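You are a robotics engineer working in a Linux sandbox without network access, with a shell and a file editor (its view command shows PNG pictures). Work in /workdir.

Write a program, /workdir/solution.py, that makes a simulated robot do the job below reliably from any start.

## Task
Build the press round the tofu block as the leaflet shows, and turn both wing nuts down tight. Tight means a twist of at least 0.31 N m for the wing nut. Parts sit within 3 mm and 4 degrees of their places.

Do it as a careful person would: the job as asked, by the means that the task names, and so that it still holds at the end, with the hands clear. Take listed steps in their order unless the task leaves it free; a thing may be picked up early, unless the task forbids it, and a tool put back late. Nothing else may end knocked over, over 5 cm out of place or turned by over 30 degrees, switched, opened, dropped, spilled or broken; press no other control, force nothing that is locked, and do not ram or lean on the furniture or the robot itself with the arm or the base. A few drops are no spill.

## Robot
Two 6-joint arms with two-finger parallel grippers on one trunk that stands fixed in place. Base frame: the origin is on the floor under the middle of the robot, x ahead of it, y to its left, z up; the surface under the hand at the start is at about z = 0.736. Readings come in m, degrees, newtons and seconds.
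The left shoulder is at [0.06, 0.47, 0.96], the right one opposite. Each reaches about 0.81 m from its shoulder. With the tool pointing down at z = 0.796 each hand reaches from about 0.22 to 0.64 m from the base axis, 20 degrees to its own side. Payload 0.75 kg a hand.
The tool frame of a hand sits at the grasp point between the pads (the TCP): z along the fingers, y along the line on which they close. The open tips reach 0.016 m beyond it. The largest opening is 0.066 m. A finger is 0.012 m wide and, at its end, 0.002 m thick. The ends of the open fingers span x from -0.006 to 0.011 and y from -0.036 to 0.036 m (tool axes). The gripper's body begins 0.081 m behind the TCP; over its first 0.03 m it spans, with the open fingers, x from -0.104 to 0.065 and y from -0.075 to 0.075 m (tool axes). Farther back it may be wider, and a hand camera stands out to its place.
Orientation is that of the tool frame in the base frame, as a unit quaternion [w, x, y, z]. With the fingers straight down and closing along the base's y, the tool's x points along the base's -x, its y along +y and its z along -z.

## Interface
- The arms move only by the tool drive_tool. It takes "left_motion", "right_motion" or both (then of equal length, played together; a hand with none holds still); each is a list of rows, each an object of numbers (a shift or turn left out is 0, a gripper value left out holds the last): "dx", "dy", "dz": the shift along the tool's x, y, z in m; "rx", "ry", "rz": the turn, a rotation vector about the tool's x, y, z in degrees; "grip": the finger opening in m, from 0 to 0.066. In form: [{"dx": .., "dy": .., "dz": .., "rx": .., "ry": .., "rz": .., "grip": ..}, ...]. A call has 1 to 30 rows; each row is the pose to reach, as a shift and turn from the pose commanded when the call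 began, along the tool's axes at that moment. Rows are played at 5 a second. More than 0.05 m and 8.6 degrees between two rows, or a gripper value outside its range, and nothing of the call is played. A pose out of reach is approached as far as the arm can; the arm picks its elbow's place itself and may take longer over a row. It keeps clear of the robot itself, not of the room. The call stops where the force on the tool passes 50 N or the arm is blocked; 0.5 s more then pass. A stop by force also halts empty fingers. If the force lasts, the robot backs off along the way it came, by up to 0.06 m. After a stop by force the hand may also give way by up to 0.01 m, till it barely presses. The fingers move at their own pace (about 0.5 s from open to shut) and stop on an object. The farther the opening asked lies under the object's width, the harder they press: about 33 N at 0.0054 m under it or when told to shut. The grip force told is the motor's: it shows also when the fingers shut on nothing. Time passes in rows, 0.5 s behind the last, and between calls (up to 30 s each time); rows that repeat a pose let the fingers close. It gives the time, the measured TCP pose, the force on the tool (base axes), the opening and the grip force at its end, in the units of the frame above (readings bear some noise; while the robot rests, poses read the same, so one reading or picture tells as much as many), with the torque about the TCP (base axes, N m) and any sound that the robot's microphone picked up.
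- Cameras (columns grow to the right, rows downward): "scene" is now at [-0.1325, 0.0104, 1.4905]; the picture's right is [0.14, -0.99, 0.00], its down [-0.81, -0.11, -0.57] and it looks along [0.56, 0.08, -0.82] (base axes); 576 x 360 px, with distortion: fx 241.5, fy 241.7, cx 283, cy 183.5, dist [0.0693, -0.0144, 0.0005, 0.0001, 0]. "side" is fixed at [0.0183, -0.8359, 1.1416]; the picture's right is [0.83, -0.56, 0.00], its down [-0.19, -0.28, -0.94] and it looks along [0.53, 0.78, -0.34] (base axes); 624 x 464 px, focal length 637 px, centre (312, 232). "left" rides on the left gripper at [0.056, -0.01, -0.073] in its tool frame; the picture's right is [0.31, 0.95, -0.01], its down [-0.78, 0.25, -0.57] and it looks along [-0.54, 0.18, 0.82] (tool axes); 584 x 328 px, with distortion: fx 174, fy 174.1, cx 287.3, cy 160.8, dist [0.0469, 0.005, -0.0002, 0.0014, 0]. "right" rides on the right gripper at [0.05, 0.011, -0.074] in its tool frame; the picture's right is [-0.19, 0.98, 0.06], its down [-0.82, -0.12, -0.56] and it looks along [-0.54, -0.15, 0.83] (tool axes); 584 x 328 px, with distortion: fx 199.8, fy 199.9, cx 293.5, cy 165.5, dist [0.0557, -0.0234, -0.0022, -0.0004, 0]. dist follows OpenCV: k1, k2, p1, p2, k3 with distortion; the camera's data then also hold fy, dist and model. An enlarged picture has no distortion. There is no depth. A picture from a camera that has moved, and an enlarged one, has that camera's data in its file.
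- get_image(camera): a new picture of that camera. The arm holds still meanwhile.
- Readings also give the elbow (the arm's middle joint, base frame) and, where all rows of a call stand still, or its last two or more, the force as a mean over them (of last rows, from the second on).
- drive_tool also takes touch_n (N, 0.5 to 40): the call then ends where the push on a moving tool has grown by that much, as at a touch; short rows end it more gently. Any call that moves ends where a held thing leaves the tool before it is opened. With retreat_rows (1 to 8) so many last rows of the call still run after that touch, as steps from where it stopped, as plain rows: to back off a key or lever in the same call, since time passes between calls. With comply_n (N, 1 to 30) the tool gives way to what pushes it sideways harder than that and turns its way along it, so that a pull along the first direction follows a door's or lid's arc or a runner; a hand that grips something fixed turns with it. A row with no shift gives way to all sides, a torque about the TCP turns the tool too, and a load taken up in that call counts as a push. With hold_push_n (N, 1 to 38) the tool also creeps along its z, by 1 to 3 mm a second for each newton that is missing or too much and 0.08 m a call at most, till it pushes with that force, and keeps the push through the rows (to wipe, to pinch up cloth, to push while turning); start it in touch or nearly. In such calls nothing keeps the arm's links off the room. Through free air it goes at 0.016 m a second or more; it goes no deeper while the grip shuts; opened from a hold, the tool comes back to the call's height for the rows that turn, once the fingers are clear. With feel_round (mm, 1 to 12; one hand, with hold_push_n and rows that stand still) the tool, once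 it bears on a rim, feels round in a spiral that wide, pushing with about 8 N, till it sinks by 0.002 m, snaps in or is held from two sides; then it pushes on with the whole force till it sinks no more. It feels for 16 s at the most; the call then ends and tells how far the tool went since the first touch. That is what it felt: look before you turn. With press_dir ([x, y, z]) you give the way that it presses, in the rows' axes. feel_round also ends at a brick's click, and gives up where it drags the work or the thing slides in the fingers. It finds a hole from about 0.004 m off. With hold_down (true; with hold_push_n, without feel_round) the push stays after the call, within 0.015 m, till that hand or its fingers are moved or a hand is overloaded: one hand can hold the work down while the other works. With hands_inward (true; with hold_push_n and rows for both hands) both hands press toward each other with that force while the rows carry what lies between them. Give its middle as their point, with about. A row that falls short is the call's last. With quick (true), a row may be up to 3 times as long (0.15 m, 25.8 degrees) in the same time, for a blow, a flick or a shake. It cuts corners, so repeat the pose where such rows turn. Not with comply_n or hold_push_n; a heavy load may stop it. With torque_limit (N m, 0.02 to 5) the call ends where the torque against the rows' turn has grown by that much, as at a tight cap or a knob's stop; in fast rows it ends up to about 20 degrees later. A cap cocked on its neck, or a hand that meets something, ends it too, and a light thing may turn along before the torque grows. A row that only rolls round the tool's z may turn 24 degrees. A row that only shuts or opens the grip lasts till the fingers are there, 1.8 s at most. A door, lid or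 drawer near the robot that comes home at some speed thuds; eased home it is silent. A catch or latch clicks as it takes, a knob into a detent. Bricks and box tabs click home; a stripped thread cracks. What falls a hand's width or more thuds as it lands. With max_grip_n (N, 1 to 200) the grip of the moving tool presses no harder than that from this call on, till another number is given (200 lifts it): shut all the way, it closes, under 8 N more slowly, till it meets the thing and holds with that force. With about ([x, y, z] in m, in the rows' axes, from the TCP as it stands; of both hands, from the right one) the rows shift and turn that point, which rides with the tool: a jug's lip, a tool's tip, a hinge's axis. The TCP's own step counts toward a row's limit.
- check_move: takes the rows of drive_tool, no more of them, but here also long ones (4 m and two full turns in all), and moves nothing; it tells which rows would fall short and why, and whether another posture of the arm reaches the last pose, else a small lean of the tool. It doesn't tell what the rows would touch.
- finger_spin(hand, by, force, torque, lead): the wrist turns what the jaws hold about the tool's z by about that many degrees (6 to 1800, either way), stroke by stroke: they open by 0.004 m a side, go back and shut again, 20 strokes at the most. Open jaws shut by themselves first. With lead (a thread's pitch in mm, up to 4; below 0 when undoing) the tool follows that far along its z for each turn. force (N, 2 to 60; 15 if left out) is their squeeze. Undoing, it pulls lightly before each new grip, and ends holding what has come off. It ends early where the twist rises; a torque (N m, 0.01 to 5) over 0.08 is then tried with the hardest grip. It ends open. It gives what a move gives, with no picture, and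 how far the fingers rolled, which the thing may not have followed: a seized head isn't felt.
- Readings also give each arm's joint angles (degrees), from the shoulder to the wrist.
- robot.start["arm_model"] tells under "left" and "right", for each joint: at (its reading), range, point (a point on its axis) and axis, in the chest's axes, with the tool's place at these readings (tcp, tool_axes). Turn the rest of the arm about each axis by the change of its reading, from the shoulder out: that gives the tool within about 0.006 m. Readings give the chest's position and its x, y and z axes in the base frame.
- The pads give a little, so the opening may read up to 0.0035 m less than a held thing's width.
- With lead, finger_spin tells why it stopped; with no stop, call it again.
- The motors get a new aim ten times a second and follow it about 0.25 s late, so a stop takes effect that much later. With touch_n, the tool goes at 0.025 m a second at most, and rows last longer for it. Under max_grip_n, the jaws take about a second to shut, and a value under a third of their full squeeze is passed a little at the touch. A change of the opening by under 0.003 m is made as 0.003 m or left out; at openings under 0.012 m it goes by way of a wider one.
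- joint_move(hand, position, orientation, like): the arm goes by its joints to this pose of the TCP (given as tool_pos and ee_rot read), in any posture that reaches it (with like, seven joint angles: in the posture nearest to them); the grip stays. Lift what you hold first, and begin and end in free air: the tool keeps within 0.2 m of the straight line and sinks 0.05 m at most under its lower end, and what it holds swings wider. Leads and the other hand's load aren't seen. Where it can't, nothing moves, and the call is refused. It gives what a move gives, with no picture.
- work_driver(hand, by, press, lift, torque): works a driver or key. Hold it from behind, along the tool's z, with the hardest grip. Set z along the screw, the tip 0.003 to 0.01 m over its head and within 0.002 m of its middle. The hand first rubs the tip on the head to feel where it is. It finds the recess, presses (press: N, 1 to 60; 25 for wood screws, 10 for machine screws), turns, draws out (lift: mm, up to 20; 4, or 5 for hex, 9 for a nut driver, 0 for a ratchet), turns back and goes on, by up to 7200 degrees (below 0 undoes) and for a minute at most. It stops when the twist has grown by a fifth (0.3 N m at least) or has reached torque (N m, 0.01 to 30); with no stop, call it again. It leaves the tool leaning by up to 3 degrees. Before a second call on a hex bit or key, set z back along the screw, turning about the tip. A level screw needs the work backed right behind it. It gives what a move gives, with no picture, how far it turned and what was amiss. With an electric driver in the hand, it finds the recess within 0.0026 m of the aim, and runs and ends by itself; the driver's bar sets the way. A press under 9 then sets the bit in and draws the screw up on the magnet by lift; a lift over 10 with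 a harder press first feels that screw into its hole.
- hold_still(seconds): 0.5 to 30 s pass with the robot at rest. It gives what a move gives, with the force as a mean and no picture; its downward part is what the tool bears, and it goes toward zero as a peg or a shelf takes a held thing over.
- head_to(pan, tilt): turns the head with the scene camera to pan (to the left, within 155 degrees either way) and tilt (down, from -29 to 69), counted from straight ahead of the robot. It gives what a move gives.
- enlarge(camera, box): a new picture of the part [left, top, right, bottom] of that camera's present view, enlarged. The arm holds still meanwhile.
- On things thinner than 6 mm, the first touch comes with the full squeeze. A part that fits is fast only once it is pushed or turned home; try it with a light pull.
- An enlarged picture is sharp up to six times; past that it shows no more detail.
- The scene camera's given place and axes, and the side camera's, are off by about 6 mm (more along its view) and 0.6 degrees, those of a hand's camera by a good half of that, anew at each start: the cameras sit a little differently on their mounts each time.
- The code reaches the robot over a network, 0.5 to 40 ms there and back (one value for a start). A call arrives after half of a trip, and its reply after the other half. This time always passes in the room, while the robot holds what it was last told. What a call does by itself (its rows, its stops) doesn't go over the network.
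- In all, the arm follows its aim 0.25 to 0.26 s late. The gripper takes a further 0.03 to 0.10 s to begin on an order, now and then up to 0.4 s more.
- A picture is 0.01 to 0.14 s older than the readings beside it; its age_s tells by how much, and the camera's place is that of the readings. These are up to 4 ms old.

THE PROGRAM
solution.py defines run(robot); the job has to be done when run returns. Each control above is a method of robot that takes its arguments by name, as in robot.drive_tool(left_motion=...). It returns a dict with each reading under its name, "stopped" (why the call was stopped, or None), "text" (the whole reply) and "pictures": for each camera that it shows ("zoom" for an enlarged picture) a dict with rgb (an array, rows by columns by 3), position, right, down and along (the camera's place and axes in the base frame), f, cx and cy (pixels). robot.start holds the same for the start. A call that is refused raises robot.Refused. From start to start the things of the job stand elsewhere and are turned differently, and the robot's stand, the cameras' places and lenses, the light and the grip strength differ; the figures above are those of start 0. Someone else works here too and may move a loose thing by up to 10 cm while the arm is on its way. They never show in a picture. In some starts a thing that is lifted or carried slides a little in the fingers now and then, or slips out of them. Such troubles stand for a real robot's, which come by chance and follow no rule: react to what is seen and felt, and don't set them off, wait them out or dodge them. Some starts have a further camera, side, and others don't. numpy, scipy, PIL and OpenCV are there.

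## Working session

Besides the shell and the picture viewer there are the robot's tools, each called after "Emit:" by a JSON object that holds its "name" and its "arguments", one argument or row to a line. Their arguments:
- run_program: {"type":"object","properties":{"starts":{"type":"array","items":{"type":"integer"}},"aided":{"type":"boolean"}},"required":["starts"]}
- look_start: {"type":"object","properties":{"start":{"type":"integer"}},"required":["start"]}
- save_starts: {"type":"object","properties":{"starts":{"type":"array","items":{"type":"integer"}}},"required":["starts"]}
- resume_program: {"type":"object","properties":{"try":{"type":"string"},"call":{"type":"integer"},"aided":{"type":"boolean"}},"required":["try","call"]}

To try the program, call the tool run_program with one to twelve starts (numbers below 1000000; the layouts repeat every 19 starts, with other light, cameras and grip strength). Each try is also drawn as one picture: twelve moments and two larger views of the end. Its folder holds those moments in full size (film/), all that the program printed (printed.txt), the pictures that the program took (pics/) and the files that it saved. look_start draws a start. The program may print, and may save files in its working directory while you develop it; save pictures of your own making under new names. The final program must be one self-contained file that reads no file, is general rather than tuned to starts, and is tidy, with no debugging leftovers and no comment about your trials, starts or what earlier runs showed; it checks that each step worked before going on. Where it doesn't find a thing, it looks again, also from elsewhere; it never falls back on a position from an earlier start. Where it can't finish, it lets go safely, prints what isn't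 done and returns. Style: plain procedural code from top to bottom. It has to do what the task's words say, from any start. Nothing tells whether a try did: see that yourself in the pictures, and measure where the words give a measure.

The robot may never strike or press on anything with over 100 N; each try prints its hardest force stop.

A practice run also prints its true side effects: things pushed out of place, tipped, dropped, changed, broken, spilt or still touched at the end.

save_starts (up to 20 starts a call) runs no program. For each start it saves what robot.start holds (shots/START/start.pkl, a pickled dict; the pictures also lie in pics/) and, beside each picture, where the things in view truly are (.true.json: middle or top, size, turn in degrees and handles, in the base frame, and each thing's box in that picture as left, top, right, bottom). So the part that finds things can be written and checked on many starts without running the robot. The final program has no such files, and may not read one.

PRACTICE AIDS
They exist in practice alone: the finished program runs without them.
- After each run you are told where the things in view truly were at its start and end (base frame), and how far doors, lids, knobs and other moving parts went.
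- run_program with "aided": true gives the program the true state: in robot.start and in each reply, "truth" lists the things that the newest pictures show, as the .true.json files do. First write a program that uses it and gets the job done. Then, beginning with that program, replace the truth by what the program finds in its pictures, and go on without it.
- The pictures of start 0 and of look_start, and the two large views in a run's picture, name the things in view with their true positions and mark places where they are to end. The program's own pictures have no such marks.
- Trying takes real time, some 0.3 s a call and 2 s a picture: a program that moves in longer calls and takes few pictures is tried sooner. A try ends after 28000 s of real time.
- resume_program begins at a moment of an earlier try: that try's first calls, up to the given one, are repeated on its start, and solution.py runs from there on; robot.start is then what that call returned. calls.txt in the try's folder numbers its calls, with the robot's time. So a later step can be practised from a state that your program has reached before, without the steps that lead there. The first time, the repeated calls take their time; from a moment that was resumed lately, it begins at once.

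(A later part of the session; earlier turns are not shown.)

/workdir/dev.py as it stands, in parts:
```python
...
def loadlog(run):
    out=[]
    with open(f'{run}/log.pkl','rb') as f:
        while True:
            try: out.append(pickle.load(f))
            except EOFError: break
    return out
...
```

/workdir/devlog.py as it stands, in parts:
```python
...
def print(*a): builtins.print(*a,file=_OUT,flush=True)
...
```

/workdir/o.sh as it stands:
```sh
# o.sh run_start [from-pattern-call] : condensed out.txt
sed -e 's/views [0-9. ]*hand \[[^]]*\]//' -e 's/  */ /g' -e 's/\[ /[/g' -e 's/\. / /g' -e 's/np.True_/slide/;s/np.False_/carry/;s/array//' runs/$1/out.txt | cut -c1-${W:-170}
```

Emit:
{"name": "run_program", "arguments": {
  "starts": [160,154,173,174,175,176,177,178,179,190,191,192],
  "aided": true
}}

```text
start 160: the program ran to its end; ended at 2362 s after 1548 calls; force stops 0; side effects: none; picture: runs/039_start160/film.png
truly, at the start (base frame, m): press base middle [0.545, -0.009, 0.8], turned -105.0 degrees; tofu block middle [0.671, -0.09, 0.755], turned -92.0 degrees; narrow side board middle [0.426, 0.132, 0.741], turned -86.0 degrees; narrow side board middle [0.527, 0.234, 0.741], turned -97.0 degrees; wide end board middle [0.505, -0.188, 0.751], turned 21.0 degrees; wide end board middle [0.496, -0.27, 0.751], turned 41.0 degrees; wide side board middle [0.581, 0.231, 0.751], turned -101.0 degrees; wide side board middle [0.636, 0.224, 0.751], turned -90.0 degrees; narrow end board middle [0.509, -0.355, 0.741], turned -15.0 degrees; narrow end board middle [0.551, -0.439, 0.741], turned -6.0 degrees; pressing plate middle [0.676, -0.277, 0.748], turned -48.0 degrees; cross bar middle [0.702, 0.211, 0.74],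 turned -84.0 degrees; press collar middle [0.571, 0.357, 0.736], turned -44.0 degrees; press collar middle [0.524, 0.392, 0.736], turned -72.0 degrees; wing nut middle [0.727, -0.431, 0.741], turned -76.0 degrees; wing nut middle [0.655, -0.441, 0.741], turned -82.0 degrees
truly, at the end (base frame, m): press base middle [0.353, -0.027, 0.8], turned -98.0 degrees; tofu block middle [0.352, -0.028, 0.777], turned -98.0 degrees; narrow side board middle [0.318, -0.023, 0.763], turned 82.0 degrees; narrow side board middle [0.388, -0.031, 0.763], turned 83.0 degrees; wide end board middle [0.362, 0.04, 0.773], turned -7.0 degrees; wide end board middle [0.344, -0.093, 0.773], turned 173.0 degrees; wide side board middle [0.318, -0.022, 0.793], turned -98.0 degrees; wide side board middle [0.388, -0.03, 0.793], turned -97.0 degrees; narrow end board middle [0.344, -0.093, 0.803], turned -7.0 degrees; narrow end board middle [0.362, 0.04, 0.803], turned -7.0 degrees; pressing plate middle [0.354, -0.027, 0.814], turned 82.0 degrees; cross bar middle [0.352, -0.028, 0.84], turned -97.0 degrees; press collar middle [0.339, -0.129, 0.854], turned -25.0 degrees; press collar middle [0.367, 0.075, 0.854], turned -20.0 degrees; wing nut middle [0.367, 0.076, 0.869], turned -178.0 degrees; wing nut middle [0.339, -0.129, 0.869], turned 176.0 degrees
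   TRUE yaw -98.0 t 1.4 ns 1.1 ns 1.1 we 0.9 we 0.4 ws 0.5 ws 1.9 ne 0.4 ne 0.9 p 1.0 b 1.4 c 0.5 c 0.5 n 1.3 n 0.5
built 15 real 3099 Trouble: the narrow end is not where it was. The press is built and both nuts are tight.

start 154: the program ran to its end; ended at 2197 s after 1515 calls; force stops 0; side effects: none; picture: runs/039_start154/film.png
truly, at the start (base frame, m): press base middle [0.456, -0.023, 0.799], turned -90.0 degrees; tofu block middle [0.61, -0.089, 0.756], turned 83.0 degrees; narrow side board middle [0.397, 0.241, 0.743], turned -80.0 degrees; narrow side board middle [0.499, 0.255, 0.743], turned -100.0 degrees; wide end board middle [0.379, -0.238, 0.752], turned -19.0 degrees; wide end board middle [0.491, -0.262, 0.752], turned 12.0 degrees; wide side board middle [0.57, 0.228, 0.752], turned -77.0 degrees; wide side board middle [0.633, 0.193, 0.752], turned -93.0 degrees; narrow end board middle [0.497, -0.348, 0.743], turned -9.0 degrees; narrow end board middle [0.37, -0.39, 0.743], turned 21.0 degrees; pressing plate middle [0.618, -0.271, 0.749], turned -92.0 degrees; cross bar middle [0.667, 0.14, 0.742], turned -96.0 degrees; press collar middle [0.486, 0.398, 0.738], turned -73.0 degrees; press collar middle [0.675, 0.36, 0.738], turned -86.0 degrees; wing nut middle [0.47, -0.447, 0.743], turned -65.0 degrees; wing nut middle [0.753, -0.348, 0.743], turned -31.0 degrees
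truly, at the end (base frame, m): press base middle [0.345, -0.02, 0.799], turned -95.0 degrees; tofu block middle [0.345, -0.02, 0.777], turned 85.0 degrees; narrow side board middle [0.312, -0.017, 0.764], turned 85.0 degrees; narrow side board middle [0.379, -0.024, 0.764], turned 84.0 degrees; wide end board middle [0.339, -0.085, 0.773], turned -6.0 degrees; wide end board middle [0.352, 0.044, 0.773], turned -6.0 degrees; wide side board middle [0.312, -0.017, 0.793], turned -96.0 degrees; wide side board middle [0.379, -0.024, 0.793], turned -96.0 degrees; narrow end board middle [0.352, 0.044, 0.802], turned -5.0 degrees; narrow end board middle [0.339, -0.085, 0.802], turned -6.0 degrees; pressing plate middle [0.344, -0.02, 0.813], turned -96.0 degrees; cross bar middle [0.345, -0.019, 0.838], turned -95.0 degrees; press collar middle [0.354, 0.079, 0.851], turned -12.0 degrees; press collar middle [0.335, -0.118, 0.851], turned -126.0 degrees; wing nut middle [0.336, -0.119, 0.866], turned 107.0 degrees; wing nut middle [0.355, 0.079, 0.866], turned 173.0 degrees
   TRUE yaw -95.0 t 0.0 ns 0.2 ns 1.4 we 1.0 we 1.4 ws 0.6 ws 1.2 ne 1.5 ne 1.1 p 1.1 b 1.0 c 0.7 c 1.5 n 0.6 n 1.5
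built 15 real 2904 Trouble: the wide end does not go into its place. Trouble: the bar is not where it was. The press is built and both nuts are tight.

start 173: the program ran to its end; ended at 208 s after 107 calls; force stops 0; side effects: the hand isn't clear of tp base; picture: runs/039_start173/film.png
truly, at the start (base frame, m): press base middle [0.456, -0.023, 0.799], turned -90.0 degrees; tofu block middle [0.61, -0.089, 0.756], turned 83.0 degrees; narrow side board middle [0.397, 0.241, 0.743], turned -80.0 degrees; narrow side board middle [0.499, 0.255, 0.743], turned -100.0 degrees; wide end board middle [0.379, -0.238, 0.752], turned -19.0 degrees; wide end board middle [0.491, -0.262, 0.752], turned 12.0 degrees; wide side board middle [0.57, 0.228, 0.752], turned -77.0 degrees; wide side board middle [0.633, 0.193, 0.752], turned -93.0 degrees; narrow end board middle [0.497, -0.348, 0.743], turned -9.0 degrees; narrow end board middle [0.37, -0.39, 0.743], turned 21.0 degrees; pressing plate middle [0.618, -0.271, 0.749], turned -92.0 degrees; cross bar middle [0.667, 0.14, 0.742], turned -96.0 degrees; press collar middle [0.486, 0.398, 0.738], turned -73.0 degrees; press collar middle [0.675, 0.36, 0.738], turned -86.0 degrees; wing nut middle [0.47, -0.447, 0.743], turned -65.0 degrees; wing nut middle [0.753, -0.348, 0.743], turned -31.0 degrees
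truly, at the end (base frame, m): press base middle [0.346, -0.038, 0.799], turned -91.0 degrees; tofu block middle [0.61, -0.089, 0.756], turned 83.0 degrees; narrow side board middle [0.397, 0.241, 0.743], turned -80.0 degrees; narrow side board middle [0.499, 0.255, 0.743], turned -100.0 degrees; wide end board middle [0.379, -0.238, 0.752], turned -19.0 degrees; wide end board middle [0.491, -0.262, 0.752], turned 12.0 degrees; wide side board middle [0.57, 0.228, 0.752], turned -77.0 degrees; wide side board middle [0.633, 0.193, 0.752], turned -93.0 degrees; narrow end board middle [0.497, -0.348, 0.743], turned -9.0 degrees; narrow end board middle [0.37, -0.39, 0.743], turned 21.0 degrees; pressing plate middle [0.618, -0.271, 0.749], turned -92.0 degrees; cross bar middle [0.667, 0.14, 0.742], turned -96.0 degrees; press collar middle [0.486, 0.398, 0.738], turned -73.0 degrees; press collar middle [0.675, 0.36, 0.738], turned -86.0 degrees; wing nut middle [0.47, -0.447, 0.743], turned -65.0 degrees; wing nut middle [0.753, -0.348, 0.743], turned -31.0 degrees
   TRUE yaw -91.0
built 0 real 377 Trouble: a hand could not reach its aim. Trouble: a hand could not reach its aim. Trouble: a hand could not reach its aim. Trouble in letting go: a hand could not reach its aim. Trouble in letting go: a hand could not reach its aim. Trouble in letting go: a hand could not reach its aim. Not done: tofu, narrow side, wide end, wide side, narrow end, plate, b

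start 174: the program ran to its end; ended at 2318 s after 1627 calls; force stops 0; side effects: none; picture: runs/039_start174/film.png
truly, at the start (base frame, m): press base middle [0.497, 0.027, 0.818], turned -94.0 degrees; tofu block middle [0.661, 0.044, 0.772], turned -98.0 degrees; narrow side board middle [0.38, 0.29, 0.758], turned -133.0 degrees; narrow side board middle [0.496, 0.26, 0.758], turned -65.0 degrees; wide end board middle [0.472, -0.18, 0.768], turned 16.0 degrees; wide end board middle [0.542, -0.22, 0.768], turned 3.0 degrees; wide side board middle [0.551, 0.288, 0.768], turned -78.0 degrees; wide side board middle [0.599, 0.251, 0.768], turned -86.0 degrees; narrow end board middle [0.521, -0.27, 0.758], turned 18.0 degrees; narrow end board middle [0.445, -0.324, 0.758], turned -7.0 degrees; pressing plate middle [0.708, -0.196, 0.765], turned -101.0 degrees; cross bar middle [0.687, 0.328, 0.757], turned -98.0 degrees; press collar middle [0.531, 0.491, 0.753], turned -78.0 degrees; press collar middle [0.447, 0.453, 0.753], turned -108.0 degrees; wing nut middle [0.562, -0.353, 0.758], turned -30.0 degrees; wing nut middle [0.69, -0.345, 0.758], turned -39.0 degrees
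truly, at the end (base frame, m): press base middle [0.35, -0.026, 0.818], turned -92.0 degrees; tofu block middle [0.349, -0.027, 0.795], turned -91.0 degrees; narrow side board middle [0.314, -0.025, 0.78], turned -92.0 degrees; narrow side board middle [0.385, -0.027, 0.78], turned -92.0 degrees; wide end board middle [0.347, -0.095, 0.791], turned 178.0 degrees; wide end board middle [0.352, 0.042, 0.791], turned -2.0 degrees; wide side board middle [0.313, -0.025, 0.811], turned 88.0 degrees; wide side board middle [0.385, -0.027, 0.811], turned -92.0 degrees; narrow end board middle [0.351, 0.042, 0.821], turned -2.0 degrees; narrow end board middle [0.347, -0.095, 0.821], turned -2.0 degrees; pressing plate middle [0.349, -0.027, 0.833], turned -91.0 degrees; cross bar middle [0.35, -0.027, 0.859], turned -91.0 degrees; press collar middle [0.347, -0.133, 0.874], turned 72.0 degrees; press collar middle [0.352, 0.079, 0.874], turned -60.0 degrees; wing nut middle [0.346, -0.132, 0.889], turned -145.0 degrees; wing nut middle [0.353, 0.079, 0.889], turned -127.0 degrees
   TRUE yaw -92.0 t 1.6 ns 0.8 ns 1.0 we 0.9 we 1.2 ws 1.0 ws 1.1 ne 1.9 ne 1.1 p 1.7 b 1.4 c 1.3 c 2.1 n 0.9 n 1.5
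built 15 real 3065 The press is built and both nuts are tight.

start 175: the program ran to its end; ended at 2472 s after 1621 calls; force stops 0; side effects: none; picture: runs/039_start175/film.png
truly, at the start (base frame, m): press base middle [0.491, -0.061, 0.813], turned -93.0 degrees; tofu block middle [0.642, -0.031, 0.765], turned 88.0 degrees; narrow side board middle [0.466, 0.24, 0.751], turned -112.0 degrees; narrow side board middle [0.513, 0.21, 0.751], turned -95.0 degrees; wide end board middle [0.564, -0.236, 0.761], turned 4.0 degrees; wide end board middle [0.568, -0.28, 0.761], turned 6.0 degrees; wide side board middle [0.568, 0.262, 0.761], turned -84.0 degrees; wide side board middle [0.631, 0.193, 0.761], turned -78.0 degrees; narrow end board middle [0.552, -0.323, 0.751], turned -2.0 degrees; narrow end board middle [0.489, -0.383, 0.751], turned -48.0 degrees; pressing plate middle [0.737, -0.262, 0.758], turned -89.0 degrees; cross bar middle [0.687, 0.246, 0.75], turned -89.0 degrees; press collar middle [0.643, 0.395, 0.745], turned -65.0 degrees; press collar middle [0.485, 0.42, 0.745], turned -80.0 degrees; wing nut middle [0.57, -0.411, 0.751], turned -38.0 degrees; wing nut middle [0.671, -0.285, 0.751], turned -39.0 degrees
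truly, at the end (base frame, m): press base middle [0.355, -0.029, 0.813], turned -91.0 degrees; tofu block middle [0.356, -0.029, 0.789], turned 89.0 degrees; narrow side board middle [0.319, -0.029, 0.774], turned 89.0 degrees; narrow side board middle [0.392, -0.03, 0.774], turned -91.0 degrees; wide end board middle [0.357, 0.042, 0.784], turned -1.0 degrees; wide end board middle [0.354, -0.1, 0.784], turned 179.0 degrees; wide side board middle [0.319, -0.029, 0.805], turned -91.0 degrees; wide side board middle [0.393, -0.03, 0.805], turned -91.0 degrees; narrow end board middle [0.358, 0.042, 0.816], turned -1.0 degrees; narrow end board middle [0.355, -0.1, 0.816], turned -1.0 degrees; pressing plate middle [0.355, -0.028, 0.828], turned -92.0 degrees; cross bar middle [0.355, -0.028, 0.855], turned -91.0 degrees; press collar middle [0.353, -0.137, 0.87], turned -57.0 degrees; press collar middle [0.357, 0.08, 0.87], turned -92.0 degrees; wing nut middle [0.353, -0.138, 0.885], turned 10.0 degrees; wing nut middle [0.357, 0.08, 0.885], turned 6.0 degrees
   TRUE yaw -91.0 t 1.1 ns 0.8 ns 0.7 we 0.9 we 0.5 ws 1.1 ws 1.2 ne 1.9 ne 1.3 p 1.1 b 1.0 c 0.5 c 0.6 n 0.6 n 0.6
built 15 real 3150 Not done: the narrow side is 3 mm off its place.

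start 176: the program ran to its end; ended at 2424 s after 1193 calls; force stops 0; side effects: tp tall end on the floor; picture: runs/039_start176/film.png
truly, at the start (base frame, m): press base middle [0.457, -0.027, 0.807], turned -102.0 degrees; tofu block middle [0.629, -0.054, 0.761], turned 79.0 degrees; narrow side board middle [0.449, 0.251, 0.748], turned -90.0 degrees; narrow side board middle [0.5, 0.235, 0.748], turned -97.0 degrees; wide end board middle [0.418, -0.238, 0.758], turned 8.0 degrees; wide end board middle [0.562, -0.21, 0.758], turned 35.0 degrees; wide side board middle [0.564, 0.235, 0.758], turned -93.0 degrees; wide side board middle [0.617, 0.264, 0.758], turned -96.0 degrees; narrow end board middle [0.62, -0.274, 0.748], turned 52.0 degrees; narrow end board middle [0.435, -0.309, 0.748], turned -41.0 degrees; pressing plate middle [0.719, -0.206, 0.755], turned -66.0 degrees; cross bar middle [0.676, 0.197, 0.747], turned -92.0 degrees; press collar middle [0.629, 0.376, 0.742], turned -103.0 degrees; press collar middle [0.526, 0.378, 0.742], turned -56.0 degrees; wing nut middle [0.55, -0.43, 0.748], turned -32.0 degrees; wing nut middle [0.763, -0.367, 0.748], turned -60.0 degrees
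truly, at the end (base frame, m): press base middle [0.354, -0.028, 0.807], turned -91.0 degrees; tofu block middle [0.354, -0.029, 0.784], turned 89.0 degrees; narrow side board middle [0.319, -0.027, 0.77], turned 89.0 degrees; narrow side board middle [0.389, -0.028, 0.77], turned -91.0 degrees; wide end board middle [0.248, -0.138, 0.003], turned -105.0 degrees; wide end board middle [0.353, -0.096, 0.78], turned 179.0 degrees; wide side board middle [0.564, 0.235, 0.758], turned -93.0 degrees; wide side board middle [0.617, 0.264, 0.758], turned -96.0 degrees; narrow end board middle [0.62, -0.274, 0.748], turned 52.0 degrees; narrow end board middle [0.435, -0.309, 0.748], turned -41.0 degrees; pressing plate middle [0.719, -0.206, 0.755], turned -66.0 degrees; cross bar middle [0.676, 0.197, 0.747], turned -92.0 degrees; press collar middle [0.629, 0.376, 0.742], turned -103.0 degrees; press collar middle [0.526, 0.378, 0.742], turned -56.0 degrees; wing nut middle [0.55, -0.43, 0.748], turned -32.0 degrees; wing nut middle [0.763, -0.367, 0.748], turned -60.0 degrees
   TRUE yaw -91.0 t 1.2 ns 0.9 ns 1.0 we 0.9
built 4 real 2452 Trouble: the wide end does not sit down in its place. Trouble: no wide end is found where a hand can take it. Trouble: no wide end is found where a hand can take it. Trouble: no wide end is found where a hand can take it. Trouble: no wide end is found where a hand can take it. Trouble: no wide end is found where a hand can take it. Not done: wide end, wide side, narrow end, plate, bar, collar, nut, di

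start 177: the program ran to its end; ended at 2629 s after 1781 calls; force stops 0; side effects: none; picture: runs/039_start177/film.png
truly, at the start (base frame, m): press base middle [0.492, -0.068, 0.813], turned -80.0 degrees; tofu block middle [0.644, -0.077, 0.768], turned 92.0 degrees; narrow side board middle [0.442, 0.191, 0.754], turned -94.0 degrees; narrow side board middle [0.483, 0.218, 0.754], turned -99.0 degrees; wide end board middle [0.514, -0.218, 0.764], turned 3.0 degrees; wide end board middle [0.474, -0.263, 0.764], turned -23.0 degrees; wide side board middle [0.57, 0.241, 0.764], turned -98.0 degrees; wide side board middle [0.63, 0.201, 0.764], turned -87.0 degrees; narrow end board middle [0.511, -0.34, 0.754], turned -13.0 degrees; narrow end board middle [0.5, -0.404, 0.754], turned -3.0 degrees; pressing plate middle [0.638, -0.274, 0.761], turned -71.0 degrees; cross bar middle [0.699, 0.21, 0.753], turned -80.0 degrees; press collar middle [0.499, 0.366, 0.749], turned -82.0 degrees; press collar middle [0.57, 0.376, 0.749], turned -82.0 degrees; wing nut middle [0.647, -0.468, 0.754], turned -97.0 degrees; wing nut middle [0.575, -0.435, 0.754], turned -98.0 degrees
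truly, at the end (base frame, m): press base middle [0.348, -0.034, 0.813], turned -90.0 degrees; tofu block middle [0.348, -0.033, 0.79], turned 89.0 degrees; narrow side board middle [0.383, -0.035, 0.776], turned 90.0 degrees; narrow side board middle [0.314, -0.035, 0.776], turned -90.0 degrees; wide end board middle [0.349, 0.032, 0.786], turned 0.0 degrees; wide end board middle [0.348, -0.101, 0.786], turned 0.0 degrees; wide side board middle [0.313, -0.034, 0.806], turned -90.0 degrees; wide side board middle [0.383, -0.034, 0.806], turned 90.0 degrees; narrow end board middle [0.348, 0.033, 0.816], turned 0.0 degrees; narrow end board middle [0.348, -0.101, 0.816], turned 0.0 degrees; pressing plate middle [0.348, -0.032, 0.827], turned -90.0 degrees; cross bar middle [0.348, -0.033, 0.853], turned -90.0 degrees; press collar middle [0.348, 0.068, 0.867], turned -15.0 degrees; press collar middle [0.347, -0.136, 0.867], turned 160.0 degrees; wing nut middle [0.348, 0.068, 0.882], turned 28.0 degrees; wing nut middle [0.347, -0.137, 0.882], turned 29.0 degrees
   TRUE yaw -90.0 t 1.0 ns 1.1 ns 1.1 we 1.3 we 0.2 ws 0.2 ws 0.2 ne 0.3 ne 0.3 p 2.0 b 1.1 c 0.8 c 1.3 n 0.8 n 1.1
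built 15 real 3343 Trouble: stopped in row 10 (right hand): the held thing left the tool; Trouble: the fingers did not get round the dish. Trouble: stopped in row 6 (left hand): the held thing left the tool; t Trouble: stopped in row 7 (left hand): the held thing left the tool; t Trouble: stopped in row 14 (left hand): the held thing left the tool;  Trouble: stopped in row 9 (left hand): the held thing left the tool; t The press is built and both nuts are tight.

start 178: the program ran to its end; ended at 2482 s after 1687 calls; force stops 0; side effects: none; picture: runs/039_start178/film.png
truly, at the start (base frame, m): press base middle [0.473, -0.073, 0.821], turned -100.0 degrees; tofu block middle [0.612, -0.112, 0.774], turned 95.0 degrees; narrow side board middle [0.437, 0.186, 0.76], turned -99.0 degrees; narrow side board middle [0.495, 0.2, 0.76], turned -97.0 degrees; wide end board middle [0.421, -0.241, 0.77], turned 6.0 degrees; wide end board middle [0.402, -0.306, 0.77], turned 1.0 degrees; wide side board middle [0.592, 0.159, 0.77], turned -87.0 degrees; wide side board middle [0.641, 0.218, 0.77], turned -103.0 degrees; narrow end board middle [0.526, -0.349, 0.76], turned -6.0 degrees; narrow end board middle [0.473, -0.385, 0.76], turned -18.0 degrees; pressing plate middle [0.634, -0.302, 0.767], turned -76.0 degrees; cross bar middle [0.701, 0.199, 0.759], turned -99.0 degrees; press collar middle [0.472, 0.353, 0.755], turned -101.0 degrees; press collar middle [0.57, 0.356, 0.755], turned -139.0 degrees; wing nut middle [0.587, -0.478, 0.76], turned -12.0 degrees; wing nut middle [0.644, -0.466, 0.76], turned -103.0 degrees
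truly, at the end (base frame, m): press base middle [0.353, -0.039, 0.821], turned -91.0 degrees; tofu block middle [0.353, -0.039, 0.797], turned 89.0 degrees; narrow side board middle [0.317, -0.038, 0.782], turned 89.0 degrees; narrow side board middle [0.389, -0.038, 0.782], turned 90.0 degrees; wide end board middle [0.354, 0.031, 0.793], turned 179.0 degrees; wide end board middle [0.353, -0.107, 0.793], turned -1.0 degrees; wide side board middle [0.389, -0.038, 0.814], turned -90.0 degrees; wide side board middle [0.317, -0.038, 0.814], turned -91.0 degrees; narrow end board middle [0.354, 0.032, 0.824], turned 0.0 degrees; narrow end board middle [0.352, -0.107, 0.824], turned 0.0 degrees; pressing plate middle [0.352, -0.038, 0.835], turned -91.0 degrees; cross bar middle [0.353, -0.038, 0.862], turned -91.0 degrees; press collar middle [0.352, -0.144, 0.876], turned 95.0 degrees; press collar middle [0.354, 0.069, 0.876], turned 149.0 degrees; wing nut middle [0.352, -0.145, 0.892], turned -67.0 degrees; wing nut middle [0.355, 0.068, 0.892], turned -78.0 degrees
   TRUE yaw -91.0 t 0.1 ns 0.5 ns 1.7 we 0.8 we 1.8 ws 1.7 ws 0.7 ne 2.0 ne 1.6 p 1.6 b 1.2 c 1.7 c 1.8 n 1.2 n 0.9
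built 15 real 3259 Trouble: the narrow end is not where it was. The press is built and both nuts are tight.

start 179: the program ran to its end; ended at 2042 s after 1361 calls; force stops 0; side effects: none; picture: runs/039_start179/film.png
truly, at the start (base frame, m): press base middle [0.545, -0.009, 0.8], turned -105.0 degrees; tofu block middle [0.671, -0.09, 0.755], turned -92.0 degrees; narrow side board middle [0.426, 0.132, 0.741], turned -86.0 degrees; narrow side board middle [0.527, 0.234, 0.741], turned -97.0 degrees; wide end board middle [0.505, -0.188, 0.751], turned 21.0 degrees; wide end board middle [0.496, -0.27, 0.751], turned 41.0 degrees; wide side board middle [0.581, 0.231, 0.751], turned -101.0 degrees; wide side board middle [0.636, 0.224, 0.751], turned -90.0 degrees; narrow end board middle [0.509, -0.355, 0.741], turned -15.0 degrees; narrow end board middle [0.551, -0.439, 0.741], turned -6.0 degrees; pressing plate middle [0.676, -0.277, 0.748], turned -48.0 degrees; cross bar middle [0.702, 0.211, 0.74], turned -84.0 degrees; press collar middle [0.571, 0.357, 0.736], turned -44.0 degrees; press collar middle [0.524, 0.392, 0.736], turned -72.0 degrees; wing nut middle [0.727, -0.431, 0.741], turned -76.0 degrees; wing nut middle [0.655, -0.441, 0.741], turned -82.0 degrees
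truly, at the end (base frame, m): press base middle [0.346, -0.031, 0.8], turned -93.0 degrees; tofu block middle [0.346, -0.031, 0.777], turned -93.0 degrees; narrow side board middle [0.381, -0.032, 0.763], turned -93.0 degrees; narrow side board middle [0.311, -0.029, 0.763], turned -93.0 degrees; wide end board middle [0.35, 0.036, 0.773], turned -2.0 degrees; wide end board middle [0.343, -0.098, 0.773], turned 178.0 degrees; wide side board middle [0.311, -0.029, 0.793], turned -93.0 degrees; wide side board middle [0.381, -0.033, 0.793], turned -93.0 degrees; narrow end board middle [0.343, -0.098, 0.803], turned -3.0 degrees; narrow end board middle [0.35, 0.036, 0.803], turned -3.0 degrees; pressing plate middle [0.346, -0.03, 0.814], turned 86.0 degrees; cross bar middle [0.346, -0.031, 0.84], turned -94.0 degrees; press collar middle [0.34, -0.133, 0.854], turned 1.0 degrees; press collar middle [0.353, 0.073, 0.854], turned -83.0 degrees; wing nut middle [0.352, 0.072, 0.869], turned 99.0 degrees; wing nut middle [0.341, -0.134, 0.869], turned 71.0 degrees
   TRUE yaw -93.0 t 0.1 ns 0.9 ns 0.4 we 0.5 we 0.5 ws 0.2 ws 0.2 ne 0.5 ne 0.5 p 1.0 b 0.2 c 1.3 c 1.9 n 0.7 n 0.5
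built 15 real 2657 The press is built and both nuts are tight.

start 190: the program ran to its end; ended at 2192 s after 1568 calls; force stops 0; side effects: none; picture: runs/039_start190/film.png
truly, at the start (base frame, m): press base middle [0.459, -0.061, 0.808], turned -88.0 degrees; tofu block middle [0.627, -0.06, 0.761], turned 99.0 degrees; narrow side board middle [0.411, 0.181, 0.747], turned -97.0 degrees; narrow side board middle [0.48, 0.214, 0.747], turned -110.0 degrees; wide end board middle [0.433, -0.247, 0.757], turned 7.0 degrees; wide end board middle [0.39, -0.29, 0.757], turned -25.0 degrees; wide side board middle [0.57, 0.168, 0.757], turned -94.0 degrees; wide side board middle [0.616, 0.169, 0.757], turned -90.0 degrees; narrow end board middle [0.426, -0.342, 0.747], turned 5.0 degrees; narrow end board middle [0.474, -0.399, 0.747], turned -6.0 degrees; pressing plate middle [0.624, -0.236, 0.754], turned -63.0 degrees; cross bar middle [0.69, 0.232, 0.746], turned -107.0 degrees; press collar middle [0.517, 0.362, 0.742], turned -59.0 degrees; press collar middle [0.544, 0.313, 0.742], turned -84.0 degrees; wing nut middle [0.487, -0.465, 0.747], turned -88.0 degrees; wing nut middle [0.627, -0.422, 0.747], turned -55.0 degrees
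truly, at the end (base frame, m): press base middle [0.352, -0.039, 0.808], turned -91.0 degrees; tofu block middle [0.353, -0.039, 0.784], turned 89.0 degrees; narrow side board middle [0.317, -0.039, 0.769], turned 90.0 degrees; narrow side board middle [0.388, -0.04, 0.769], turned -90.0 degrees; wide end board middle [0.352, -0.109, 0.78], turned -1.0 degrees; wide end board middle [0.353, 0.03, 0.78], turned -1.0 degrees; wide side board middle [0.317, -0.039, 0.8], turned -90.0 degrees; wide side board middle [0.389, -0.04, 0.8], turned -90.0 degrees; narrow end board middle [0.353, 0.03, 0.811], turned 179.0 degrees; narrow end board middle [0.352, -0.109, 0.811], turned -1.0 degrees; pressing plate middle [0.351, -0.039, 0.822], turned -91.0 degrees; cross bar middle [0.351, -0.038, 0.849], turned -90.0 degrees; press collar middle [0.352, 0.068, 0.863], turned -61.0 degrees; press collar middle [0.351, -0.145, 0.863], turned -179.0 degrees; wing nut middle [0.351, -0.146, 0.879], turned -180.0 degrees; wing nut middle [0.353, 0.067, 0.879], turned 174.0 degrees
   TRUE yaw -91.0 t 1.0 ns 1.0 ns 0.6 we 1.5 we 0.4 ws 1.4 ws 1.2 ne 0.2 ne 1.5 p 1.0 b 1.4 c 2.0 c 0.9 n 1.2 n 0.9
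built 15 real 2967 The press is built and both nuts are tight.

start 191: the program ran to its end; ended at 2242 s after 1550 calls; force stops 0; side effects: none; picture: runs/039_start191/film.png
truly, at the start (base frame, m): press base middle [0.482, -0.063, 0.823], turned -101.0 degrees; tofu block middle [0.67, -0.082, 0.774], turned 102.0 degrees; narrow side board middle [0.451, 0.187, 0.759], turned -87.0 degrees; narrow side board middle [0.527, 0.252, 0.759], turned -100.0 degrees; wide end board middle [0.526, -0.24, 0.77], turned 2.0 degrees; wide end board middle [0.466, -0.296, 0.77], turned -13.0 degrees; wide side board middle [0.583, 0.189, 0.77], turned -97.0 degrees; wide side board middle [0.638, 0.149, 0.77], turned -90.0 degrees; narrow end board middle [0.516, -0.34, 0.759], turned 10.0 degrees; narrow end board middle [0.614, -0.387, 0.759], turned -6.0 degrees; pressing plate middle [0.646, -0.292, 0.766], turned -105.0 degrees; cross bar middle [0.721, 0.155, 0.758], turned -95.0 degrees; press collar middle [0.642, 0.281, 0.753], turned -95.0 degrees; press collar middle [0.728, 0.327, 0.753], turned -49.0 degrees; wing nut middle [0.702, -0.362, 0.759], turned -64.0 degrees; wing nut middle [0.614, -0.439, 0.759], turned -96.0 degrees
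truly, at the end (base frame, m): press base middle [0.341, -0.031, 0.823], turned -92.0 degrees; tofu block middle [0.341, -0.03, 0.798], turned 89.0 degrees; narrow side board middle [0.379, -0.031, 0.783], turned -91.0 degrees; narrow side board middle [0.303, -0.03, 0.783], turned -91.0 degrees; wide end board middle [0.34, -0.103, 0.793], turned 179.0 degrees; wide end board middle [0.343, 0.042, 0.793], turned 179.0 degrees; wide side board middle [0.379, -0.032, 0.815], turned -91.0 degrees; wide side board middle [0.303, -0.03, 0.815], turned -91.0 degrees; narrow end board middle [0.34, -0.103, 0.826], turned -1.0 degrees; narrow end board middle [0.343, 0.042, 0.826], turned -1.0 degrees; pressing plate middle [0.341, -0.03, 0.838], turned -92.0 degrees; cross bar middle [0.341, -0.03, 0.866], turned -92.0 degrees; press collar middle [0.344, 0.081, 0.881], turned -89.0 degrees; press collar middle [0.337, -0.141, 0.881], turned -50.0 degrees; wing nut middle [0.344, 0.081, 0.897], turned 94.0 degrees; wing nut middle [0.338, -0.142, 0.897], turned 106.0 degrees
   TRUE yaw -92.0 t 1.0 ns 1.4 ns 0.6 we 1.6 we 0.8 ws 0.6 ws 0.6 ne 1.6 ne 0.8 p 1.1 b 1.0 c 1.3 c 1.6 n 1.2 n 1.1
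built 15 real 2922 The press is built and both nuts are tight.

start 192: the program ran to its end; ended at 2031 s after 1375 calls; force stops 0; side effects: none; picture: runs/039_start192/film.png
truly, at the start (base frame, m): press base middle [0.456, -0.023, 0.799], turned -90.0 degrees; tofu block middle [0.61, -0.089, 0.756], turned 83.0 degrees; narrow side board middle [0.397, 0.241, 0.743], turned -80.0 degrees; narrow side board middle [0.499, 0.255, 0.743], turned -100.0 degrees; wide end board middle [0.379, -0.238, 0.752], turned -19.0 degrees; wide end board middle [0.491, -0.262, 0.752], turned 12.0 degrees; wide side board middle [0.57, 0.228, 0.752], turned -77.0 degrees; wide side board middle [0.633, 0.193, 0.752], turned -93.0 degrees; narrow end board middle [0.497, -0.348, 0.743], turned -9.0 degrees; narrow end board middle [0.37, -0.39, 0.743], turned 21.0 degrees; pressing plate middle [0.618, -0.271, 0.749], turned -92.0 degrees; cross bar middle [0.667, 0.14, 0.742], turned -96.0 degrees; press collar middle [0.486, 0.398, 0.738], turned -73.0 degrees; press collar middle [0.675, 0.36, 0.738], turned -86.0 degrees; wing nut middle [0.47, -0.447, 0.743], turned -65.0 degrees; wing nut middle [0.753, -0.348, 0.743], turned -31.0 degrees
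truly, at the end (base frame, m): press base middle [0.347, -0.029, 0.799], turned -94.0 degrees; tofu block middle [0.347, -0.03, 0.777], turned 86.0 degrees; narrow side board middle [0.314, -0.027, 0.764], turned 85.0 degrees; narrow side board middle [0.381, -0.032, 0.764], turned 86.0 degrees; wide end board middle [0.343, -0.094, 0.773], turned -4.0 degrees; wide end board middle [0.353, 0.035, 0.773], turned 175.0 degrees; wide side board middle [0.314, -0.027, 0.793], turned -95.0 degrees; wide side board middle [0.382, -0.032, 0.793], turned -95.0 degrees; narrow end board middle [0.353, 0.035, 0.802], turned -4.0 degrees; narrow end board middle [0.343, -0.094, 0.802], turned -4.0 degrees; pressing plate middle [0.348, -0.029, 0.813], turned -94.0 degrees; cross bar middle [0.348, -0.029, 0.838], turned -94.0 degrees; press collar middle [0.354, 0.07, 0.851], turned -6.0 degrees; press collar middle [0.34, -0.128, 0.851], turned -168.0 degrees; wing nut middle [0.34, -0.128, 0.866], turned 177.0 degrees; wing nut middle [0.355, 0.07, 0.866], turned 174.0 degrees
   TRUE yaw -94.0 t 1.0 ns 0.4 ns 1.1 we 0.9 we 1.5 ws 0.7 ws 1.6 ne 1.6 ne 1.0 p 1.1 b 1.0 c 0.5 c 0.5 n 0.3 n 1.1
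built 15 real 2559 Trouble: stopped in row 10 (right hand): the held thing left the tool; The press is built and both nuts are tight.
```

```bash
cd /workdir && export PYTHONPATH=$PYTHONPATH:/workdir; W=170 ./o.sh 039_start173 | head -30; python - <<'E'
from dev import *
np.set_printoptions(suppress=True,precision=1,linewidth=200)
L=loadlog('runs/039_start173')
k=[i for i,(n,kw,r) in enumerate(L) if 'out of reach' in r.get('text','')]
print([L[i][2]['n'] for i in k])
for n,kw,r in L[k[0]-4:k[0]+12]:
    if 'left_tool_pos' in r: print(r['n'],n,[a for a in kw if 'motion' in a] or kw.get('hand'),np.array(r['left_joint angles']),np.array(r['right_joint angles']),r['left_width'],r['right_width'])
print([l[:400] for l in L[k[0]][2]['text'].split('\n') if 'reach' in l])
print([l[:400] for l in L[k[1]][2]['text'].split('\n') if 'reach' in l])
print([l[:400] for l in L[k[-1]][2]['text'].split('\n') if 'reach' in l])
E
```

```text
 search wide side [('0.89', ([629., 201., 736.])), ('0.78', array([399., -235., 736.]))]
 review
 dish [0.79, 0.87, 0.85, 0.92, 0.88, 0.73, 0.68, 0.57, 0.5, 0.54]
 TRUE yaw -90.0
 checkpoint 35
 [38] look base m 0.97/357 moved [-0 -0.1 0 0 0 -0 ]
 [43] look base m 0.93/265 moved [0 0.3 0 0 0 0 ]
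 [46] STOP drive_tool stopped in row 21 (left hand): the held thing left the tool; the commanded pose is now the measured one
Trouble: stopped in row 21 (left hand): the held thing left the tool; the commanded pose is now the measured one.
 opened 13.0
 opened 16.0
 BASE APART 0.7
 review
 [63] look base m 0.97/353 moved [0 -0.4 0 0 0 -0 ]
 [68] look base m 0.82/234 moved [0 0.2 0 0 0 -0.4]
 [68] look base m 0.82/233 moved [0 0.2 0 0 0 -0.4]
 [68] look base m 0.80/231 moved [3.3 35.1 0 0 0 -0.4]
 [68] look base m 0.80/230 moved [-3.1 -34.6 0 0 0 -0.3]
 [77] look base m 0.90/233 moved [-0.3 0.6 0 0 0 0 ]
 TRUE yaw -91.0
 checkpoint 78
 [79] ['left hand out of reach, approached as far as the arm can: row 3 (row 3: the arm would meet the other arm; short by 0.013 m and 0.0 degrees)']
Trouble: a hand could not reach its aim.
 [82] ['left hand out of reach, approached as far as the arm can: row 1 (row 1: the arm would meet the other arm; short by 0.015 m and 1.0 degrees)']
Trouble: a hand could not reach its aim.
 [85] ['left hand out of reach, approached as far as the arm can: row 1 (row 1: the arm would meet the other arm; short by 0.014 m and 1.0 degrees)']
Trouble: a hand could not reach its aim.
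 [88] ['left hand out of reach, approached as far as the arm can: row 1 (row 1: the arm would meet the other arm; short by 0.014 m and 1.0 degrees)']
Trouble: a hand could not reach its aim.
 [91] ['left hand out of reach, approached as far as the arm can: row 1 (row 1: the arm would meet the other arm; short by 0.013 m and 1.0 degrees)']
[79, 82, 85, 88, 91, 94, 97, 100, 103]
75 drive_tool ['right_motion'] [ 70.6  33.8   0.  108.2 -83.5  43.6 128.8] [ 60.8  54.4   0.   61.6 -25.9 102.1 -31.7] 0.036 0.036
79 drive_tool ['left_motion'] [ 70.7  27.9   0.  107.4 -76.8  45.3 119.2] [ 60.8  54.4   0.   61.6 -25.9 102.1 -31.7] 0.036 0.036
80 joint_move left [ 70.7  27.9   0.  107.4 -77.1  45.4 119.5] [ 60.8  54.4   0.   61.6 -25.9 102.1 -31.7] 0.036 0.036
81 joint_move right [ 70.7  27.9   0.  107.4 -76.7  45.4 119.2] [ 60.8  54.4   0.   61.6 -25.9 102.1 -31.7] 0.036 0.036
82 drive_tool ['left_motion'] [ 70.7  27.9   0.  107.4 -76.5  45.5 118.8] [ 60.8  54.4   0.   61.6 -25.9 102.1 -31.7] 0.036 0.036
83 joint_move left [ 70.7  27.9   0.  107.4 -76.6  45.4 118.9] [ 60.8  54.4   0.   61.6 -25.9 102.  -31.7] 0.036 0.036
84 joint_move right [ 70.7  27.9   0.  107.4 -76.6  45.4 118.9] [ 60.8  54.4   0.   61.6 -25.9 102.  -31.7] 0.036 0.036
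85 drive_tool ['left_motion'] [ 70.7  27.9   0.  107.4 -76.1  45.4 118.5] [ 60.8  54.4   0.   61.6 -25.9 102.  -31.7] 0.036 0.036
86 joint_move left [ 70.7  27.9   0.  107.4 -76.4  45.4 118.8] [ 60.8  54.4   0.   61.6 -25.9 102.  -31.7] 0.036 0.036
87 joint_move right [ 70.7  27.8   0.  107.4 -75.8  45.4 118.2] [ 60.8  54.4   0.   61.6 -25.9 102.  -31.7] 0.036 0.036
88 drive_tool ['left_motion'] [ 70.7  27.9   0.  107.4 -75.7  45.6 118.2] [ 60.8  54.4   0.   61.6 -25.9 102.  -31.7] 0.036 0.036
89 joint_move left [ 70.7  27.8   0.  107.4 -76.2  45.6 118.6] [ 60.8  54.4   0.   61.6 -25.9 102.  -31.7] 0.036 0.036
90 joint_move right [ 70.7  27.8   0.  107.4 -75.5  45.6 118. ] [ 60.8  54.4   0.   61.6 -25.9 102.  -31.7] 0.036 0.036
['left hand out of reach, approached as far as the arm can: row 3 (row 3: the arm would meet the other arm; short by 0.013 m and 0.0 degrees)']
['left hand out of reach, approached as far as the arm can: row 1 (row 1: the arm would meet the other arm; short by 0.015 m and 1.0 degrees)']
['left hand out of reach, approached as far as the arm can: row 1 (row 1: the arm would meet the other arm; short by 0.009 m and 0.0 degrees)']
```

```bash
cd /workdir && export PYTHONPATH=$PYTHONPATH:/workdir; n=$(grep -n Trouble runs/039_start176/out.txt | head -1 | cut -d: -f1); W=160 ./o.sh 039_start176 | sed -n "$((n-50)),$((n+4))p"; sed -n '/^def parked_joints/,$p' src/h_plan.py | head -90
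```

```text
ADJUST narrow side 0.9 left at [80 -0 13.] tilt 0 lean 12 w11 o19
 [306] look narrow side m 0.97/117 moved [0.1 0.1 0 0 0 -0.1]
 centre [2.6 -2 1.2 -0.4 -0.5 0.1] 3.5
 centre [1 -0.9 1.5 -0.1 -0 0.1] 1.4
 sink 4.9 [-1.7 1.7 2.8 0.8 0.8 0.2]
 sink 1.9 [-1.6 2.1 0.3 0.7 0.6 0.1]
 centre [-1.6 2.1 0.3 0.7 0.6 0.1] 2.9
 centre [-0 0.3 -1.3 0.1 0.1 0.4] 0.3
 pick miss [0 -0.3 1.3 -0.1 -0.1 -0.4] opening 10.5 of 11.36240046404171
 [315] look narrow side m 0.92/70 moved [-0 -0.1 -0.4 -0.4 -0.7 0 ]
 centre [-0.4 2.7 -0.4 -0.4 -0.8 0.3] 2.6
 centre [-0.3 0.5 -0.4 -1.1 -1 -0 ] 0.2
 opened 19.5
 [321] look narrow side m 0.99/102 moved [0.5 0.3 -1.5 0.6 -0.6 0.5]
 PLACED narrow side [0.5 -0.1 -0.5 -0.5 -1.5 -0 ]
 INSPECT t 0.92 [-0.1 0.8 -0.3] ns 0.93 [-0.2 -0.2 0.2] ns 0.98 [-0.4 1.2 -0.1] wd 0.90 [-0.5 0.6 -0.8]
PLAN wide end 1.1 right at [47 0 26.] tilt 0 lean 0 w12 o38 
 [327] look wide end m 0.98/176 moved [0.2 -0.1 0 0 0 0 ]
 centre [0.6 -0.1 1.4 0 0.3 -0.2] 0.6
 sink 3.1 [-3.4 -2 0.6 -0.1 1.2 0 ]
 centre [-3.4 -2 0.6 -0.1 1.2 0 ] 4.3
 centre [-0.2 -0.5 0.7 0.4 0.3 0 ] 0.5
 pick miss [0.2 0.5 -0.7 -0.4 -0.3 -0 ] opening 11.0 of 12.119893828311156
 [335] look wide end m 0.98/167 moved [-1.2 -0.5 1.5 0.5 -0.9 0 ]
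 aim (67, 0, 22, 90) 0.000328056268645858
 [339] look wide end m 0.94/67 moved [-0.9 0.1 -0.8 -0.4 0.5 0 ]
 centre [0.5 0.7 1.8 0.5 0 0.1] 1.3
 [342] look wide end m 0.92/68 moved [-0.2 0.1 -0.5 -0.1 -0.4 0.2]
 centre [0.1 1.9 1.9 0.4 -0 0.1] 2.3
 centre [-0.5 0.6 1.1 0.1 0.1 0.1] 1.0
 centre [-0.4 -0.2 1.1 -0.1 0.1 0.1] 0.6
 sink 22.1 [-0.4 -0.4 19 -0.3 0.2 0.1]
 sink 17.8 [-0.5 -0.4 14.4 -0.4 0.3 0.1]
 sink 13.2 [-0.3 0.2 12.7 -0.3 0.2 0.1]
 sink 11.0 [-0.2 0.7 10.3 -0.1 0.1 0.1]
 sink 8.8 [-0.4 -0.5 7 -0.7 0.4 0.1]
 sink 5.7 [-0.2 0.6 5.4 -0.4 0.2 0.1]
 centre [-0.5 2 5.4 -0.4 0.2 -1.1] 1.8
 centre [-0 0.2 4 -0.8 0.1 -0.1] 0.5
 sink 1.7 [0.2 0 0.2 -0.9 0.1 -0.1]
 [355] look wide end m 0.91/52 moved [-0.1 0.1 -0.3 0.5 0.1 0.1]
 centre [-0.1 0.1 -0.1 -0.4 0.2 0.1] 0.2
 opened 36.7
 [360] look wide end m 0.21/55 moved [0.1 1.6 0.6 -0.4 -0.2 1.1]
 [360] look wide end m 0.43/78 moved [-14.7 12.4 1.9 15.9 -5.1 4.8]
 [360] look wide end m 0.72/14 moved [-9.3 -0.2 2 10.6 -1.1 -0.4]
 [360] look wide end m 0.37/103 moved [2.7 13.2 1.6 2.9 -7.2 -7.6]
 PLACED wide end [-0.2 -0.1 -0.3 -0.4 0.2 0.1]
 [361] ['heard: thud']
 [362] ['heard: thud']
Trouble: the wide end does not sit down in its place.
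 review
 near wide end 0.93/164 [321.8 -2.3 22.1] [-91.6 -0.3 -172.6]
 [379] NEAR wide end [292 36 756.2] False
 near wide end 0.68/65 [325 -1.8 20.2] [95.8 0 0 ]
def parked_joints(arm):
    return solve_joints(arm, shift((0.26, 0.62 * np.sign(arm["shoulder"][1]), TABLE + 0.28)) @ turn(Y * np.pi))


def park(cell, *but):
    """Takes the arms out of the head's view and out of each other's way."""
    for arm in cell["arms"]:
        if not among(arm, but) and length(arm["joints"] - parked_joints(arm)) > 10 * DEG:
            travel(cell, arm, parked_joints(arm))
```

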